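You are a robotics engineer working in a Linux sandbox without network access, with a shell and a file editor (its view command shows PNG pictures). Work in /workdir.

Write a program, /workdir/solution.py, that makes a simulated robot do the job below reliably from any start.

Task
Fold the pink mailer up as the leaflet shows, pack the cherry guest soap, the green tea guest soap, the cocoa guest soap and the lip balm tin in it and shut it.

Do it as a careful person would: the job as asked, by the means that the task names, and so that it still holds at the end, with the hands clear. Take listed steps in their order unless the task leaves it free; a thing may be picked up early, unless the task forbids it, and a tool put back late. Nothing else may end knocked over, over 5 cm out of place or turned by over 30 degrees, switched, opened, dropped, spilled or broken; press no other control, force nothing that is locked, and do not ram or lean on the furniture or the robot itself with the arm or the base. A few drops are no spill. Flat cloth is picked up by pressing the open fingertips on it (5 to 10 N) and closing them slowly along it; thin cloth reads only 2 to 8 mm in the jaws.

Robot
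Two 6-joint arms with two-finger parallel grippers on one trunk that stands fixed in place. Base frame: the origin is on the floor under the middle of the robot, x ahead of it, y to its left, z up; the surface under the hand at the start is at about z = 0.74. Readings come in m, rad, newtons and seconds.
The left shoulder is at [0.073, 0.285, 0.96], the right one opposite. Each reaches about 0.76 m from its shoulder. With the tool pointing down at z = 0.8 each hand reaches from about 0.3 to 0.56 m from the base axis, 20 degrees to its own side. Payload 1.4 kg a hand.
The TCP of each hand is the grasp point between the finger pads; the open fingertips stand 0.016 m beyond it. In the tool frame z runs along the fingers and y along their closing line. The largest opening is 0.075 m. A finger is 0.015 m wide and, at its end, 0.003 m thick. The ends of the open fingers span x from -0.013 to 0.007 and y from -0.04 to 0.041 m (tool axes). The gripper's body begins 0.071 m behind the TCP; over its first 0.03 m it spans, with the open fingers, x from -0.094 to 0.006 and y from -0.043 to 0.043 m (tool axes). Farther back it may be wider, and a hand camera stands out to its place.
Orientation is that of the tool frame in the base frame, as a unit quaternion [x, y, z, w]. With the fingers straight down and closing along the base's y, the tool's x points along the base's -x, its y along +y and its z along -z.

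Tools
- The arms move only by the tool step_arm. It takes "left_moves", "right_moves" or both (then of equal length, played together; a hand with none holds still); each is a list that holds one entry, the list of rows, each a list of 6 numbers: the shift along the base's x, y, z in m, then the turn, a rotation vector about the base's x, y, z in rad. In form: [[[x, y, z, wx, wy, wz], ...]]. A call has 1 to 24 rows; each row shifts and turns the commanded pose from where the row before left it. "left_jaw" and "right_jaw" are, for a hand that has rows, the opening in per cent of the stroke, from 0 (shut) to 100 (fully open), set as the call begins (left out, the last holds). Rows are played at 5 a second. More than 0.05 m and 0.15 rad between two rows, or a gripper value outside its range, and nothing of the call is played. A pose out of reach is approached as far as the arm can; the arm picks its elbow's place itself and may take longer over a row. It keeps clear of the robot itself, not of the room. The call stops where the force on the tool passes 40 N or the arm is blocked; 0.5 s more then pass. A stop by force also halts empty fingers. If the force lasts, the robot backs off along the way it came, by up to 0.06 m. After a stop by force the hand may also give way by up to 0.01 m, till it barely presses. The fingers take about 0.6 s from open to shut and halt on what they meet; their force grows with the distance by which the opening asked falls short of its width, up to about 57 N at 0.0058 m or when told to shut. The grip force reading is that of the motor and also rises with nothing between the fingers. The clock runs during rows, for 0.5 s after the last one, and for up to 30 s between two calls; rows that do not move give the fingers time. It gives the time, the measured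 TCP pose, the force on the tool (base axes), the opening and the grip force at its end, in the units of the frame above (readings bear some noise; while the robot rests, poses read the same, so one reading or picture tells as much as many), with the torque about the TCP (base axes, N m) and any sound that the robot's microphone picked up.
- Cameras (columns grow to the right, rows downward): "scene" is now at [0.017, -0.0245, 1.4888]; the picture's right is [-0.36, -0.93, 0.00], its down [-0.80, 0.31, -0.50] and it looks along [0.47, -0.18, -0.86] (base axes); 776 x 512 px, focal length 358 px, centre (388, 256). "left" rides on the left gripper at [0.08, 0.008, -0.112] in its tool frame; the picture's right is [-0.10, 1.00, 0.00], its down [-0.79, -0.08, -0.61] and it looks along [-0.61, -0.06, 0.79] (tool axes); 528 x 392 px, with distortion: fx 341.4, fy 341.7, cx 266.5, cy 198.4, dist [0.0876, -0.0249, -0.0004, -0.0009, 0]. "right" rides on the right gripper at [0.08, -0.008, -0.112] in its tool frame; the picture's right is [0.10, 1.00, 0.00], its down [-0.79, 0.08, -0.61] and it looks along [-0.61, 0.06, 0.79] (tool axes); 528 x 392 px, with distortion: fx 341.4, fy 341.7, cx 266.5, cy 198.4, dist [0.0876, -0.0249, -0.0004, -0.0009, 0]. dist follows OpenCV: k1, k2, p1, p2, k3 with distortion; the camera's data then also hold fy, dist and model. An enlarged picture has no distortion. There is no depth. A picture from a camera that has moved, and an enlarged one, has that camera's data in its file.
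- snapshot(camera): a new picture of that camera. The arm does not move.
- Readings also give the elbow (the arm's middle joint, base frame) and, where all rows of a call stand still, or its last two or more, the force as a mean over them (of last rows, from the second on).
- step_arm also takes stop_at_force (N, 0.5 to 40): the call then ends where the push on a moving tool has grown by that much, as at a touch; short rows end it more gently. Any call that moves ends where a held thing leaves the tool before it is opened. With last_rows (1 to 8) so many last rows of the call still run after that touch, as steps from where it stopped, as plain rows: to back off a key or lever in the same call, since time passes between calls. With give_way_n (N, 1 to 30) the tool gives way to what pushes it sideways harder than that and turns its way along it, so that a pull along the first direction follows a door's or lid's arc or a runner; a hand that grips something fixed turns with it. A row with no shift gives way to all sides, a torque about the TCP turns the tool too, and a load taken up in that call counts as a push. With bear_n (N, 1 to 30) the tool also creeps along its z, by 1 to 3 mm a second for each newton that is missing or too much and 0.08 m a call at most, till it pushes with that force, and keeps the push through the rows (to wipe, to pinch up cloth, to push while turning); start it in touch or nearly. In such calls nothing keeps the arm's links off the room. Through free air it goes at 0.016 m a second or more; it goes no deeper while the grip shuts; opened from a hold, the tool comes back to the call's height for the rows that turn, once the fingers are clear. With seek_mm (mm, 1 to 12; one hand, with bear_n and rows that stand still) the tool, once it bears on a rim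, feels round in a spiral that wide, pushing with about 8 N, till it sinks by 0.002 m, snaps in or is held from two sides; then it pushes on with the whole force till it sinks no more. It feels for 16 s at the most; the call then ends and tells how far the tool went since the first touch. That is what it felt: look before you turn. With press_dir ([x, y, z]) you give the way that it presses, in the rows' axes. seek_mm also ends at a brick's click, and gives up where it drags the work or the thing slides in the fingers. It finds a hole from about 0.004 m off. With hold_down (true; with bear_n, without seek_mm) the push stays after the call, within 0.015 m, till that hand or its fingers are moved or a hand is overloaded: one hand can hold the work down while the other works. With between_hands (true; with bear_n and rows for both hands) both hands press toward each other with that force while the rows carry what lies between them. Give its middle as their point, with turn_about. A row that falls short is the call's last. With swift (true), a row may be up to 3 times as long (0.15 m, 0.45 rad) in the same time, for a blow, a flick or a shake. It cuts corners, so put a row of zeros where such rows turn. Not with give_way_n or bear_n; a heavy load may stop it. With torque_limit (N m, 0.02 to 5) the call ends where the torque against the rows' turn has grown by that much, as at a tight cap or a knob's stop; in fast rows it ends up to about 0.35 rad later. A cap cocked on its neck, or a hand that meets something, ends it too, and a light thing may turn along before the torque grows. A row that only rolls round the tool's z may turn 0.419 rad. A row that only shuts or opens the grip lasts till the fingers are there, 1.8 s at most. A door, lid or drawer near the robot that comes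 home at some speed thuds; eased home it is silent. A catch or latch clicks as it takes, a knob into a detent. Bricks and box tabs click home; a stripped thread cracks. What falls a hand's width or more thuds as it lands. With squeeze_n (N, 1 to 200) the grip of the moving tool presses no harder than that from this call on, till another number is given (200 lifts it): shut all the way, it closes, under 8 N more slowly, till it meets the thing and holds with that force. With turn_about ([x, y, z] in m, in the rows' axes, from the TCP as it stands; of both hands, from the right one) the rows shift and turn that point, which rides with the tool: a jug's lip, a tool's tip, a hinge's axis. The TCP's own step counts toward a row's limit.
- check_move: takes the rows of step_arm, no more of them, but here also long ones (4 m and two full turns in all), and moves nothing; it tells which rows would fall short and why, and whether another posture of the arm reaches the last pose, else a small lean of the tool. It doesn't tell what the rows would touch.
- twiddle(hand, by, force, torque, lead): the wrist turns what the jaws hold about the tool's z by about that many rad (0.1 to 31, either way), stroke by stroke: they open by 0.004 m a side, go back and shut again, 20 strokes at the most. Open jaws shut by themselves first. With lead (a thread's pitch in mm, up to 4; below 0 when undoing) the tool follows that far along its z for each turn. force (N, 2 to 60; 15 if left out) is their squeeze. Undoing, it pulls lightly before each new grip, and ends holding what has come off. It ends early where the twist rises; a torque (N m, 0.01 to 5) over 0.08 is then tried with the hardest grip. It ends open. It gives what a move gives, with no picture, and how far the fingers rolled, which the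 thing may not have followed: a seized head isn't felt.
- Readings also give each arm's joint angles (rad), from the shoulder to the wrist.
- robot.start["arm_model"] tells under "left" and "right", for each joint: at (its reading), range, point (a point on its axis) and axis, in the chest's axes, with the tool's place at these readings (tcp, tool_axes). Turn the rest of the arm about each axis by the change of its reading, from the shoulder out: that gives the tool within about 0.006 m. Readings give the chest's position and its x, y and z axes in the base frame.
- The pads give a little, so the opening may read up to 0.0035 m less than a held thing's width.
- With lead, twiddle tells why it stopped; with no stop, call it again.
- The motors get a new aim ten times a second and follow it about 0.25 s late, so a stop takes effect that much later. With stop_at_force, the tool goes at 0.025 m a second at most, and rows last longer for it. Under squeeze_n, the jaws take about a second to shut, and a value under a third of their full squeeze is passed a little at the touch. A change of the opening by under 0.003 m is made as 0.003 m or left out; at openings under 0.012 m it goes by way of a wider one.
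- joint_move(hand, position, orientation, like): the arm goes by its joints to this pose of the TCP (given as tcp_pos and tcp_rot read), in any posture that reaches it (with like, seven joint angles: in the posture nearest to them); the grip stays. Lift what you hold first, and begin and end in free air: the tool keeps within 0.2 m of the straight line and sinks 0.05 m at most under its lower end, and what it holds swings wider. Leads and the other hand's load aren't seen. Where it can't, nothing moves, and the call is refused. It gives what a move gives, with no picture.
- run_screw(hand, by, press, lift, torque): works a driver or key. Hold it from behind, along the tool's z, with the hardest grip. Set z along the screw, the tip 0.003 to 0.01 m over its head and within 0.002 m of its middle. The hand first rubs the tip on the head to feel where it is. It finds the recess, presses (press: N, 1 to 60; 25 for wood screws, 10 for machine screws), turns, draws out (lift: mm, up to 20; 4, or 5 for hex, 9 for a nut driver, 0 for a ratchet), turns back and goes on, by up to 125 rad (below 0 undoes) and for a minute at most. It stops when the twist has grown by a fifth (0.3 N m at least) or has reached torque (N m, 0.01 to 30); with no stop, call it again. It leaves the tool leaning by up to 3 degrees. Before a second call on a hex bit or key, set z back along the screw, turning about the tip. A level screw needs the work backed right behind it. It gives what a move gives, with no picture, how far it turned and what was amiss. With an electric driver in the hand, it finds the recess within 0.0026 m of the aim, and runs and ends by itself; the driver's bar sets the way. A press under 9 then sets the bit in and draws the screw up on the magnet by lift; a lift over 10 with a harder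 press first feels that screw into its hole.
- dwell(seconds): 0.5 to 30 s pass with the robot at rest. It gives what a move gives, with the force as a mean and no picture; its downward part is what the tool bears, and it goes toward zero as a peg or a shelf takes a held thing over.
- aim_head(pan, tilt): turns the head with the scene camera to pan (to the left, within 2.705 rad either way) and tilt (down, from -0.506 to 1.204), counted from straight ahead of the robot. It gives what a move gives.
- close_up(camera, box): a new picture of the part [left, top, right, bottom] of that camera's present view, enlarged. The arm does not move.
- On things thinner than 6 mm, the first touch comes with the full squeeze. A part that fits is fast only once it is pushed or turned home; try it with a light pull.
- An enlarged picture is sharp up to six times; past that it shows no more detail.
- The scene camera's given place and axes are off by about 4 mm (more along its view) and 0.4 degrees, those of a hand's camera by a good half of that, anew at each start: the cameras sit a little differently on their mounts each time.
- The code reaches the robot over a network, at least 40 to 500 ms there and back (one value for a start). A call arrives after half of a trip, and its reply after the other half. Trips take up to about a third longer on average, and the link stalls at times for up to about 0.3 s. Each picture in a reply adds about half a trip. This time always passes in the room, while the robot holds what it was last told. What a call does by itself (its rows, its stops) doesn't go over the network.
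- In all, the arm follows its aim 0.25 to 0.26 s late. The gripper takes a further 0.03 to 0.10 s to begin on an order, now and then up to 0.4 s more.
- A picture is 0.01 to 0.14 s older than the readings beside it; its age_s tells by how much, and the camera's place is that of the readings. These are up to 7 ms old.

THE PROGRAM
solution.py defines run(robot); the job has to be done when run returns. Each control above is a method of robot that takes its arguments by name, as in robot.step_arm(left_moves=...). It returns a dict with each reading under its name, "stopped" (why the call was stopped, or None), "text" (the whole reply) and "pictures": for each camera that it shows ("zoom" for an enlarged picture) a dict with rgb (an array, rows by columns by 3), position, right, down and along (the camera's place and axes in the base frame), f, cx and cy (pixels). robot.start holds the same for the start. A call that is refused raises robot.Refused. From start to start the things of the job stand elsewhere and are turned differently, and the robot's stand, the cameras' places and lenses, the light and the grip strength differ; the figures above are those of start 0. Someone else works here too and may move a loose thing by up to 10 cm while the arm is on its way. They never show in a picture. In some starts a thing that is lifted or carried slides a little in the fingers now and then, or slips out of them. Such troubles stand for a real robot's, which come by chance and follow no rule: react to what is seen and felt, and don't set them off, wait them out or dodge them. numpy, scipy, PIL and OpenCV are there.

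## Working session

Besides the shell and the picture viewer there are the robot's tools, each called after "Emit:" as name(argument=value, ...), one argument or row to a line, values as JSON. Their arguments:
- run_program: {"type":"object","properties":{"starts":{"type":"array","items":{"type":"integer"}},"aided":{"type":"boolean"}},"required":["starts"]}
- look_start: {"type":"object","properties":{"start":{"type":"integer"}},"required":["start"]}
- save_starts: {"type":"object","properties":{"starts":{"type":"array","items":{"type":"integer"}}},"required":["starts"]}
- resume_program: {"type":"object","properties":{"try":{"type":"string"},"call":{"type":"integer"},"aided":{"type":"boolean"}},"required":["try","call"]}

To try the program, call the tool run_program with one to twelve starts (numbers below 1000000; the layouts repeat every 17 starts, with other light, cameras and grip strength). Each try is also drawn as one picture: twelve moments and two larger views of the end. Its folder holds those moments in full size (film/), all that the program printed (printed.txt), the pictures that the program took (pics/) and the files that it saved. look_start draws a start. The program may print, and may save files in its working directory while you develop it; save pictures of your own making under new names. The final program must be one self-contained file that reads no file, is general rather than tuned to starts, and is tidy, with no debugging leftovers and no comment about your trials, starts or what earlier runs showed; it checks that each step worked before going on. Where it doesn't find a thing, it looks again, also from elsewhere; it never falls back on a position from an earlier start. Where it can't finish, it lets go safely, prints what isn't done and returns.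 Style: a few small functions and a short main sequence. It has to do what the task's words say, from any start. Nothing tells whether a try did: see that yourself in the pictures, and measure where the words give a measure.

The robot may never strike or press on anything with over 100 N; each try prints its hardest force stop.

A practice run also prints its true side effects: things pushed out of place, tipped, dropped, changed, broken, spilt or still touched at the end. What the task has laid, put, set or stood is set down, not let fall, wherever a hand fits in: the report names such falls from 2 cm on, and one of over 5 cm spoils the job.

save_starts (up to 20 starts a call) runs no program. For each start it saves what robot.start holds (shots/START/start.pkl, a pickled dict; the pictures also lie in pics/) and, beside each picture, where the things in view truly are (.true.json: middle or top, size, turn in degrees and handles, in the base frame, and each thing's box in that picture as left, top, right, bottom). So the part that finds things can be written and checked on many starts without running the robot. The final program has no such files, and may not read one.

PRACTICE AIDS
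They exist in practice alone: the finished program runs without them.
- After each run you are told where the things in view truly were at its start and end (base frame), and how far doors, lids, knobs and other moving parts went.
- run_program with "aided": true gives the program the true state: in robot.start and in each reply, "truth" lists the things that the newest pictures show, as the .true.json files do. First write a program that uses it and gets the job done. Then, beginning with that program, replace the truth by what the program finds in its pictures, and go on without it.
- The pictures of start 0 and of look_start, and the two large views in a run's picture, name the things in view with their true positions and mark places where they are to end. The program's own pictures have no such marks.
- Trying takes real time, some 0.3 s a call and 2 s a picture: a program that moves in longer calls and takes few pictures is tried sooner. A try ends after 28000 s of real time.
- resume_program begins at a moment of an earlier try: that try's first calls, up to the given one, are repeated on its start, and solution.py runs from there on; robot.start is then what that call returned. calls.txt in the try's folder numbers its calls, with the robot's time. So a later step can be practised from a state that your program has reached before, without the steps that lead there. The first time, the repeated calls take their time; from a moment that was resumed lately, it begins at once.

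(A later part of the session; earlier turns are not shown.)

```bash
cd /workdir && ls && wc -l src/*.py
```

```text
G.pkl
G2.pkl
cal_1.pkl
cal_14.pkl
calfit.py
caltest.py
dev.py
ed.py
exp.py
fitbody.py
fitcol.py
fitcol2.py
geo.py
last.sh
lay.py
mock.py
mocksum.sh
mont.py
off.py
offcal.py
old
pics
runs
shots
solution.py
src
start0
states.pkl
stiff.py
stiff2.py
stiff3.py
sum.sh
t.py
t1.py
tab.py
topview.py
vis.py
  102 src/a_math.py
  134 src/b_arm.py
   60 src/c_card.py
  155 src/d_eye.py
  265 src/e_rig.py
  171 src/f_sight.py
  158 src/g_moves.py
  133 src/h_walls.py
  147 src/i_sides.py
   14 src/z_main.py
 1339 total
```

```bash
cd /workdir && cat src/a_math.py src/b_arm.py src/c_card.py
```

```text
import re
from collections import namedtuple

import cv2
import numpy as np
from scipy.optimize import least_squares
from scipy.spatial.transform import Rotation

X, Y, Z = np.eye(3)
ZERO = np.zeros(3)
SIDE = {"left": 1, "right": -1}
OTHER = {"left": "right", "right": "left"}
TABLE = 740.0


def spin(v):
    return cv2.Rodrigues(np.asarray(v, float))[0]


def rot(axis, degrees):
    return spin(np.asarray(axis, float) / np.linalg.norm(axis) * np.radians(degrees))


def turns(axis, angle):
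    """Rotation matrices about a coordinate axis, for an array of angles in rad."""
    R = np.zeros(np.shape(angle) + (3, 3))
    i, j = (axis + 1) % 3, (axis + 2) % 3
    R[..., axis, axis] = 1
    R[..., i, i] = R[..., j, j] = np.cos(angle)
    R[..., j, i] = np.sin(angle)
    R[..., i, j] = -R[..., j, i]
    return R


def pose(p, R=np.eye(3)):
    T = np.zeros(np.broadcast_shapes(np.shape(p)[:-1], np.shape(R)[:-2]) + (4, 4))
    T[..., :3, :3], T[..., :3, 3], T[..., 3, 3] = R, p, 1
    return T


def inv(T):
    return pose(-T[:3, :3].T @ T[:3, 3], T[:3, :3].T)


def apply(T, p):
    shift = T[..., None, :3, 3] if T.ndim > 2 else T[:3, 3]
    return np.asarray(p, float) @ np.swapaxes(T[..., :3, :3], -1, -2) + shift


def about(point, R):
    """The turn R about a point."""
    return pose(point - R @ np.asarray(point, float), R)


def gap(A, B):
    """The shift and the rotation vector that lead from one pose to another."""
    return np.r_[B[:3, 3] - A[:3, 3], Rotation.from_matrix(B[:3, :3] @ A[:3, :3].T).as_rotvec()]


def norm(v):
    return np.linalg.norm(v, axis=-1)


def unit(v):
    return v / np.maximum(norm(v), 1e-9)[..., None]


def nudge(x):
    """The pose for a shift and a rotation vector."""
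    return pose(x[:3], spin(x[3:6]))


def slide(x, y, degrees):
    """Poses for shifts along the table and turns about the vertical."""
    return pose(np.stack(np.broadcast_arrays(x, y, 0.0), -1), turns(2, np.radians(degrees)))


def grid(*axes):
    return np.stack(np.meshgrid(*axes, indexing="ij"), -1).reshape(-1, len(axes))


def between(A, B, count):
    """So many poses on the straight way from A, the last of them B."""
    d = gap(A, B)
    return np.array([pose(A[:3, 3] + f * d[:3], spin(f * d[3:]) @ A[:3, :3]) for f in np.linspace(0, 1, count + 1)[1:]])


def azimuth(v):
    return np.degrees(np.arctan2(v[..., 1], v[..., 0]))


def ramp(x, low, high):
    return np.clip((x - low) / (high - low), 0, 1)


class Trouble(Exception):
    pass


def require(condition, complaint):
    if not condition:
        raise Trouble(complaint)


# The arms. The working point of a hand is the middle between its fingertips.
DOWN = np.diag([-1.0, 1.0, -1.0])
UPPER, FORE, CRANK, WRIST = 263.93, 245.0, 60.06, 74.73
TIP, TCP = np.array([44.0, 0.0, 181.56]), pose([0, 0, -16.0])
LOW = np.array([-2.583, -1.536, 0.5, -1.536, -1.536, -2.059])
HIGH = np.array([3.019, 2.059, 3.054, 1.536, 1.536, 2.059])
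STIFFNESS = np.array([80, 80, 80, 10, 10, 10]) * 1000.0
FRICTION = np.radians([0.3, 0.8, 0.5, 0.5, 0.4, 0.3])
SHELF = np.array([[-1000, -440, 795], [162, 440, 860]])

# Spheres that cover an arm: link (6 hand, 3 wrist, 2 forearm), x, y, z, radius, and whether it rides on a finger.
# Those with a y have a twin on the other side.
BALLS = [(6, 0, 1, -5, 5, 1), (6, -1, 2, -15, 7, 1), (6, -4, 2, -26, 9, 1), (6, -17, 2, -26, 6, 1), (6, -3, 3, -42, 9, 1),
         (6, -16, 3, -42, 9, 1), (6, -30, 3, -40, 7, 1), (6, -4, 6, -60, 11, 1), (6, -24, 6, -60, 11, 1),
         (6, -46, 6, -58, 10, 1), (6, -6, 10, -80, 13, 1), (6, -35, 10, -78, 13, 1), (6, -62, 10, -76, 13, 1),
         (6, -85, 12, -79, 13, 1), (6, -10, 30, -100, 15, 0), (6, -44, 30, -100, 15, 0), (6, -82, 30, -101, 15, 0),
         (6, -10, 0, -100, 15, 0), (6, -84, 0, -111, 20, 0), (6, -44, 0, -134, 31, 0), (6, -45, 0, -177, 33, 0),
         (6, 84, 0, -137, 20, 0), (6, 45, 0, -140, 10, 0), (6, 10, 0, -140, 10, 0),
         (3, -73, 0, 78, 30, 0), (3, -71, 0, 51, 30, 0), (3, -5, 0, 4, 49, 0),
         (2, -60, 0, 195, 38, 0), (2, -60, 0, 135, 37, 0), (2, -60, 0, 75, 40, 0)]
BALLS = np.array(BALLS + [(k, x, -y, z, r, -f) for k, x, y, z, r, f in BALLS if y], float)
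RADII = BALLS[:, 4]
AT_TIP = (BALLS[:, 0] == 6) & (BALLS[:, 3] > -30)


def shoulder(hand):
    return np.array([60.0, 300.0 * SIDE[hand], 960.0])


def chain(hand, q):
    """The frames of the six joints and of the fingertips, for an array of joint angles."""
    s = SIDE[hand]
    steps = ((shoulder(hand), 2, -s), (20 * X, 1, 1), (UPPER * Z, 1, 1), ([-CRANK, 0, FORE], 1, 1),
             (WRIST * Z, 0, -s), (0 * Z, 2, -s))
    frames = [np.eye(4)]
    for k, (link, axis, sign) in enumerate(steps):
        frames.append(frames[-1] @ pose(link, turns(axis, sign * q[..., k])))
    return frames[1:] + [frames[-1] @ pose(TIP)]


def joints(hand, T):
    """The joint angles for an array of fingertip poses; out of reach, the elbow's angle falls under its range."""
    s, R = SIDE[hand], T[..., :3, :3]
    w = T[..., :3, 3] - R @ TIP - shoulder(hand)
    yaw = np.arctan2(w[..., 1], w[..., 0])
    R = turns(2, -yaw) @ R
    pitch = np.arctan2(R[..., 0, 2], R[..., 2, 2]) % (2 * np.pi)
    R = turns(1, -pitch) @ R
    r, z = norm(w[..., :2]) - 20 - WRIST * np.sin(pitch), w[..., 2] - WRIST * np.cos(pitch)
    fore = np.hypot(FORE, CRANK)
    c = (r * r + z * z - UPPER ** 2 - fore ** 2) / (2 * UPPER * fore)
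    bend = np.arccos(np.clip(c, -1, 1))
    q2 = np.arctan2(r, z) - np.arctan2(fore * np.sin(bend), UPPER + fore * np.cos(bend))
    q3 = bend + np.arctan2(CRANK, FORE) - np.maximum(c - 1, 0) * 10
    return np.stack([-s * yaw, q2, q3, pitch - q2 - q3, -s * np.arctan2(-R[..., 1, 2], R[..., 2, 2]),
                     -s * np.arctan2(-R[..., 0, 1], R[..., 0, 0])], -1)


def jacobian(hand, q, point=ZERO):
    """How a point of the hand shifts (three columns) and the hand turns (three more) with each joint."""
    frames, s = np.stack(chain(hand, q), -3), SIDE[hand]
    axes = (frames[..., :6, :3, :3] @ np.array([-s * Z, Y, Y, Y, -s * X, -s * Z])[..., None])[..., 0]
    levers = frames[..., 6:, :3, :] @ [*point, 1] - frames[..., :6, :3, 3]
    return np.concatenate([np.cross(axes, levers), axes], -1)


def spheres(hand, q, opening):
    frames, local = chain(hand, q), BALLS[:, 1:4] + np.outer(BALLS[:, 5], Y) * opening / 2
    centres = np.zeros(q.shape[:-1] + (len(BALLS), 3), np.float32)
    for k in (2, 3, 6):
        on = BALLS[:, 0] == k
        centres[..., on, :] = local[on] @ np.swapaxes(frames[k][..., :3, :3], -1, -2) + frames[k][..., None, :3, 3]
    return centres


def shelf_gap(centres):
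    to_shelf = norm(np.maximum(0, np.maximum(SHELF[0] - centres, centres - SHELF[1])))
    return (np.minimum(to_shelf, norm(abs(centres) - shoulder("left")) - 62) - RADII).min(-1)


def arm_gap(a, b):
    d = (a * a).sum(-1)[..., :, None] + (b * b).sum(-1)[..., None, :] - 2 * a @ np.swapaxes(b, -1, -2)
    return (np.sqrt(np.maximum(d, 0)) - RADII[:, None] - RADII).min((-1, -2))


class Arm:
    """One arm: its joints as read and as commanded, and the errors between what is read and what is true."""

    def __init__(self, name, reply):
        self.name, self.errors = name, np.zeros(17)
        self.read(reply)
        self.aim = self.q
        self.mount = TCP @ inv(self.tcp) @ camera_pose(reply["pictures"][name])

    def read(self, reply):
        R = Rotation.from_quat(reply[self.name + "_tcp_rot"]).as_matrix()
        self.tcp = pose(np.array(reply[self.name + "_tcp_pos"]) * 1000, R)
        self.q = joints(self.name, self.tcp @ inv(TCP))
        self.opening, self.squeeze = max(reply[self.name + "_width"] * 1000, 0), reply[self.name + "_finger_force"]

    def stand(self, errors=None):
        e = self.errors if errors is None else errors
        return pose(e[12:15]) @ about(shoulder(self.name), spin([e[15], e[16], 0]))

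    def tip(self, q=None, errors=None):
        e = self.errors if errors is None else errors
        return self.stand(e) @ chain(self.name, (self.q if q is None else q) + e[:6])[6]

    def camera(self, q=None, errors=None):
        return self.tip(q, errors) @ self.mount @ nudge((self.errors if errors is None else errors)[6:12])

    def solve(self, T):
        return joints(self.name, inv(self.stand()) @ T) - self.errors[:6]

    def balls(self, q, opening):
        return apply(self.stand(), spheres(self.name, q + self.errors[:6], opening))

    def body(self):
        """Spheres (rows of centre and radius) around the whole arm as it stands."""
        frames = chain(self.name, self.q)
        upper = np.linspace(frames[1][:3, 3], frames[2][:3, 3], 7)
        return np.r_[np.c_[self.balls(self.q, self.opening), RADII], np.c_[upper, np.full(7, 45)]]

    def leaning(self, q, force, point=ZERO, torque=ZERO, most=0.15):
        """The command that makes the soft joints rest at q while the hand pushes with this force, or as hard as it may."""
        lag = jacobian(self.name, q, point) @ np.r_[force, torque] / STIFFNESS
        return q + lag / np.maximum(abs(lag).max(-1, keepdims=True) / most, 1)

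    def push(self):
        """The force with which the fingertips push, from how far the joints trail their command."""
        J = jacobian(self.name, self.q)[:, :3]
        return np.linalg.lstsq(J / (STIFFNESS * FRICTION)[:, None], (self.aim - self.q) / FRICTION, rcond=None)[0]


# The mailer as a flat drawing: x toward the lid, y to the left, from the middle of its floor.
# A panel is given by its parent, a point on its crease, the axis about which it folds up, and its outline.
CARD = 3.0
EAR = [(67.3, 100), (67.3, 156.8), (70.5, 160), (109.8, 160), (122.7, 137), (125.5, 100)]
PANELS = {
    "base": (None, None, None, [(-64, -103.2), (-64, 103.2), (64, 103.2), (64, -103.2)]),
    "front": ("base", (-64, 0), Y, [(-64, -101.3), (-127, -101.3), (-127, -10.3), (-121.5, -9), (-118, -5.5), (-116.5, 0),
                                    (-118, 5.5), (-121.5, 9), (-127, 10.3), (-127, 101.3), (-64, 101.3)]),
    "back": ("base", (64, 0), -Y, [(64, -101.3), (64, 101.3), (127.3, 101.3), (127.3, -101.3)]),
    "lid": ("back", (127.3, 0), -Y, [(127.3, -93.7), (127.3, 93.7), (252, 93.7), (252, -93.7)]),
    "tuck": ("lid", (251, 0), -Y, [(251, -88.3), (251, 88.3), (288, 88.3), (296, 86.7), (303, 82), (307.8, 75), (309.5, 67),
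                                   (309.5, -67), (307.8, -75), (303, -82), (296, -86.7), (288, -88.3)]),
}
for _h, _s in SIDE.items():
    for _name, _parent, _v, _shape in (
            ("front_ear", "front", 99.8, [(-u, v) for u, v in EAR]),
            ("back_ear", "back", 99.8, EAR),
            ("outer", "base", 103.2, [(-64.2, 103.2), (-65.3, 110), (-65.3, 167.6), (65.3, 167.6), (65.3, 110), (64.2, 103.2)]),
            ("top", _h + "_outer", 166.4, [(-61.3, 166.4), (-61.2, 173.1), (61.2, 173.1), (61.3, 166.4)]),
            ("inner", _h + "_top", 173.1, [(-61.2, 173.1), (-58.2, 234.5), (58.2, 234.5), (61.2, 173.1)]),
            ("wing", "lid", 91.4, [(129.8, 91.4), (131, 102), (135.5, 111), (143, 120), (153, 129), (166, 138), (182, 147),
                                   (226.2, 147), (246, 91.4)])):
        PANELS[f"{_h}_{_name}"] = (_parent, (0, _s * _v), _s * X, [(u, _s * v) for u, v in _shape])


def frames(M, angles):
    """Where each panel's part of the flat drawing lies, with the creases at these angles and the floor at M;
    but for a lift of the floor, a swing about its back crease and a roll about a side crease."""
    lift, swing, roll = (angles.get(name, 0.0) for name in ("lift", "swing", "roll"))
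    M = M @ pose(lift * Z) @ about([64, 0, CARD / 2], rot(Y, swing)) @ about([0, -103 * np.sign(roll), 0], rot(X, roll))
    out = {}
    for name, (parent, at, axis, _) in PANELS.items():
        out[name] = out[parent] @ about([*at, CARD / 2], rot(axis, angles.get(name, 0.0))) if parent else M
    return out


def hull(outline, tolerance):
    return cv2.approxPolyDP(cv2.convexHull(np.float32(outline), clockwise=False), tolerance, True)[:, 0].astype(float)


def prism(outline, low, high, tolerance=2.0):
    """The bounding planes (rows of normal and offset) of a convex prism: at least eight sides, then its two faces."""
    corners = hull(outline, tolerance)
    d = np.roll(corners, -1, 0) - corners
    n = np.c_[d[:, 1], -d[:, 0]] / norm(d)[:, None]
    sides = np.c_[n, np.zeros(len(n)), -(n @ np.array(outline).T).max(1)]
    return np.r_[sides[np.arange(max(len(n), 8)) % len(n)], [[0, 0, -1, low], [0, 0, 1, -high]]]


PRISMS = {name: prism(panel[3], 0, CARD) for name, panel in PANELS.items()}


def solid_gap(centres, radii, planes):
    """The least distance between the spheres and the prisms."""
    planes = np.float32(planes).transpose(1, 0, 2)
    d = planes[..., :3] @ np.float32(centres).reshape(-1, 3).T + planes[..., 3:]
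    d = np.hypot(np.maximum(d[:8].max(0), 0), np.maximum(d[8:].max(0), 0)).min(0)
    return (d.reshape(centres.shape[:-1]) - radii).min(-1)
```

```bash
cd /workdir && cat src/d_eye.py
```

```text
class Shape:
    """A thing made of flat convex parts: their planes, which of these show its colour, and points along their edges."""

    def __init__(self, outlines, height, creases=None):
        self.planes, self.coloured, rows = [], [], []
        for k, outline in enumerate(outlines):
            planes = prism(outline, 0, height, 0.2)
            folds = [(abs(planes @ [*at, 0, 1]) < 2) & (abs(planes[:, :3] @ axis) < 0.01)
                     for at, axis in creases[k]] if creases else [True]
            self.planes.append(planes)
            self.coloured.append(np.any(folds, 0) | (planes[:, 2] != 0))
            corners = hull(outline, 0.2)
            for a, b in zip(corners, np.roll(corners, -1, 0)):
                count = int(norm(b - a) / (7 if creases else 3)) + 1
                rows += [(k, *a + (b - a) * (i + 0.5) / count, z, *unit(b - a), 0) for i in range(count) for z in (0, height)]
        rows = np.array(rows)
        self.owner, self.points, self.tangents = rows[:, 0].astype(int), rows[:, 1:4], rows[:, 4:]

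    def edges(self, parts):
        R = parts[self.owner, :3, :3]
        return np.einsum("nij,nj->ni", R, self.points) + parts[self.owner, :3, 3], np.einsum("nij,nj->ni", R, self.tangents)

    def cast(self, parts, rays):
        """For rays from the origin: how many times their length they go to meet the thing, and whether it shows its colour."""
        depth, coloured = np.full(len(rays), np.inf), np.zeros(len(rays), bool)
        for planes, faces, T in zip(self.planes, self.coloured, parts):
            planes = np.float32(planes @ inv(T))
            slope = planes[:, :3] @ np.float32(rays.T) + 1e-9
            t = -planes[:, 3:] / slope
            entry = np.where(slope < 0, t, 0)
            near = entry.max(0)
            hit = (near < np.where(slope > 0, t, np.inf).min(0)) & (near < depth)
            depth[hit], coloured[hit] = near[hit], faces[entry[:, hit].argmax(0)]
        return depth, coloured


MAILER = Shape([panel[3] for panel in PANELS.values()], CARD,
               [[(at, axis) for other, (parent, at, axis, _) in PANELS.items() if parent and name in (other, parent)]
                for name in PANELS])


def panels(M, angles):
    return np.array(list(frames(M, angles).values()))


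def camera_pose(picture):
    u, _, vt = np.linalg.svd(np.array([picture["right"], picture["down"], picture["along"]], float).T)
    return pose(np.array(picture["position"]) * 1000, u @ vt)


class View:
    """A picture without distortion, its camera's place C, its colours, and where the robot is not in the way."""

    def __init__(self, picture, C, balls):
        self.picture, self.C, self.balls = picture, C, balls
        self.f, self.centre = picture["f"], np.array([picture["cx"], picture["cy"]])
        logs = np.log(cv2.GaussianBlur(np.float32(picture["rgb"]), (0, 0), 0.8) + 10)
        red, blue = logs[..., 0] - logs[..., 1], logs[..., 2] - logs[..., 1]
        wood = (red > 0.08) & (red < 0.45) & (blue < -0.2) & (red + blue > -0.3)
        usual = np.median(np.r_[np.c_[red[wood], blue[wood], logs[..., 1][wood]][::17], [(0.21, -0.35, 5)]], 0)
        self.red, self.blue, self.light = red - float(usual[0] - 0.21), blue - float(usual[1] + 0.35), logs[..., 1] - float(usual[2])
        self.pink = ramp(self.red + self.blue, -0.05, 0.29) * ramp(self.red - self.blue, -0.05, 0.05)
        self.wood = np.float32((abs(self.red - 0.23) < 0.12) & (self.blue < -0.23) & (abs(self.red + self.blue + 0.14) < 0.13))
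        dark = np.uint8((self.light < -0.45) & (self.red < 0.16) & (self.red + self.blue < 0.15))
        size = int(4 * self.f * C[2, 2] / (TABLE - C[2, 3])) + 3
        hidden = cv2.morphologyEx(dark, cv2.MORPH_OPEN, np.ones((size, size)))
        for centre, radius in zip(apply(inv(C), balls[:, :3]), balls[:, 3]):
            if centre[2] > radius + 0.5 * norm(centre[:2]):
                cv2.circle(hidden, np.int32(self.pixels(centre)), int(self.f * radius * norm(centre) / centre[2] ** 2), 1, -1)
        self.clear = np.float32(1 - cv2.dilate(hidden, np.ones((7, 7))))

    def pixels(self, points):
        return points[..., :2] / np.maximum(points[..., 2:], 1) * self.f + self.centre

    def sample(self, image, points):
        """The image's values where these points (rows by columns, in the camera's frame) show; zero outside."""
        return cv2.remap(image, np.float32(self.pixels(points) - 0.5), None, cv2.INTER_LINEAR)

    def cover(self, M, angles):
        """The part of the picture that the mailer covers."""
        mask = np.zeros(self.pink.shape, np.uint8)
        for name, T in frames(inv(self.C) @ M, angles).items():
            corners = apply(T, [(*corner, CARD / 2) for corner in PANELS[name][3]])
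            if corners[:, 2].min() > 20:
                cv2.fillPoly(mask, [np.int32(self.pixels(corners))], 1)
        return mask

    def match(self, shape, image, parts, reach):
        """Looks for the edges of the thing's colour near where they should be, with the parts given in the camera's frame.
        Returns the edge points found, the planes of sight through their finds, and how many should have been seen."""
        points, along = shape.edges(parts)
        seen = np.flatnonzero(self.sample(self.clear, points[None])[0] > 0.99)
        across = unit(np.cross(points[seen], along[seen]))
        (near, left), (far, right) = (shape.cast(parts, points[seen] + s * across) for s in (-0.4, 0.4))
        keep = (left != right) & (np.minimum(near, far) > 1 - 5 / norm(points[seen]))
        seen, across = seen[keep], (across * np.where(left, 1, -1)[:, None])[keep]
        if len(seen) < 10:
            return seen[:0], across[:0], 0
        s = np.arange(-30, 31) * max(reach / 20, 0.5 * np.median(points[seen, 2]) / self.f, 0.3)
        line = points[seen, None] + across[:, None] * s[:, None]
        values, clear, s = self.sample(image, line), self.sample(self.clear, line) > 0.99, s[3:-3]
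        fall = (values[:, :-6] - values[:, 6:]) * (clear[:, :-6] & clear[:, 6:])
        best = np.argmax(fall * np.exp(-0.5 * (s / reach) ** 2), 1)
        peak = fall[np.arange(len(best)), best]
        weight = np.maximum(fall - 0.5 * peak[:, None], 1e-9) * (abs(np.arange(len(s)) - best[:, None]) < 6)
        offset = weight @ s / weight.sum(1)
        good = (peak > 0.4) & (abs(offset) < 2 * reach)
        sight = unit(np.cross(points[seen] + across * offset[:, None], along[seen]))
        return seen[good], sight[good], len(seen)


def fit(shape, views, images, place, spread, reaches):
    """The numbers x for which the thing's parts, at place(x), lie on the edges in the pictures; x is expected within spread.
    Also returns the covariance of x, how many edge points fit, and their share of those that should be seen."""
    x, spread = np.zeros(len(spread)), np.array(spread, float)
    for reach in reaches:
        found = [view.match(shape, image, inv(view.C) @ place(x), reach) for view, image in zip(views, images)]

        def misfit(x):
            points = shape.edges(place(x))[0]
            return np.concatenate([(apply(inv(view.C), points[k]) * sight).sum(1) for view, (k, sight, _) in zip(views, found)])

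        r, step = misfit(x), 0 * x
        J = np.array([(misfit(x + d) - r) / d.sum() for d in np.diag(spread / 1000)]).T
        for softness in (2, 1, 0.5, 0.35, 0.3):
            weighted = J.T / (1 + ((r + J @ step) / (reach * softness)) ** 2) / reach ** 2
            covariance = np.linalg.inv(weighted @ J + np.diag(spread ** -2))
            step = -covariance @ (weighted @ r + x / spread ** 2)
        x += step
    count = (abs(r + J @ step) < 0.75 * reaches[-1]).sum()
    return x, covariance, count, count / max(sum(f[2] for f in found), 1)


def seek(score, M, reach, turn, step, turn_step):
    """The place along the table near M with the best score, by grids that grow finer."""
    for _ in range(3):
        shifts = np.arange(-(reach // step), reach // step + 1) * step
        places = M @ slide(*grid(shifts, shifts, np.arange(-(turn // turn_step), turn // turn_step + 1) * turn_step).T)
        scores = np.concatenate([score(np.float32(places[i:i + 2000])) for i in range(0, len(places), 2000)])
        M, reach, turn, step, turn_step = places[scores.argmax()], step, min(turn, turn_step), step / 2.5, turn_step / 2.5
    return M, scores.max()


def seek_mailer(views, M, angles, reach, turn):
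    """The place near M where the mailer covers what is pink and leaves the wood around it bare."""
    marks = []
    for view in views:
        rays = apply(inv(view.C) @ M, grid(np.arange(-190, 380, 22), np.arange(-286, 287, 22), [0]))
        depth = MAILER.cast(inv(view.C) @ panels(M, angles), rays)[0]
        marks.append((apply(inv(M) @ view.C, rays * np.minimum(depth, 1)[:, None]), np.where(depth < 2, 1, -1),
                      (np.float32(view.pink > 0.7) * (view.red < 0.5) - view.wood) * view.clear))
    return seek(lambda places: sum(view.sample(image, apply(inv(view.C) @ places, points)) @ signs
                                   for view, (points, signs, image) in zip(views, marks)), M, reach, turn, 25, 10)
```

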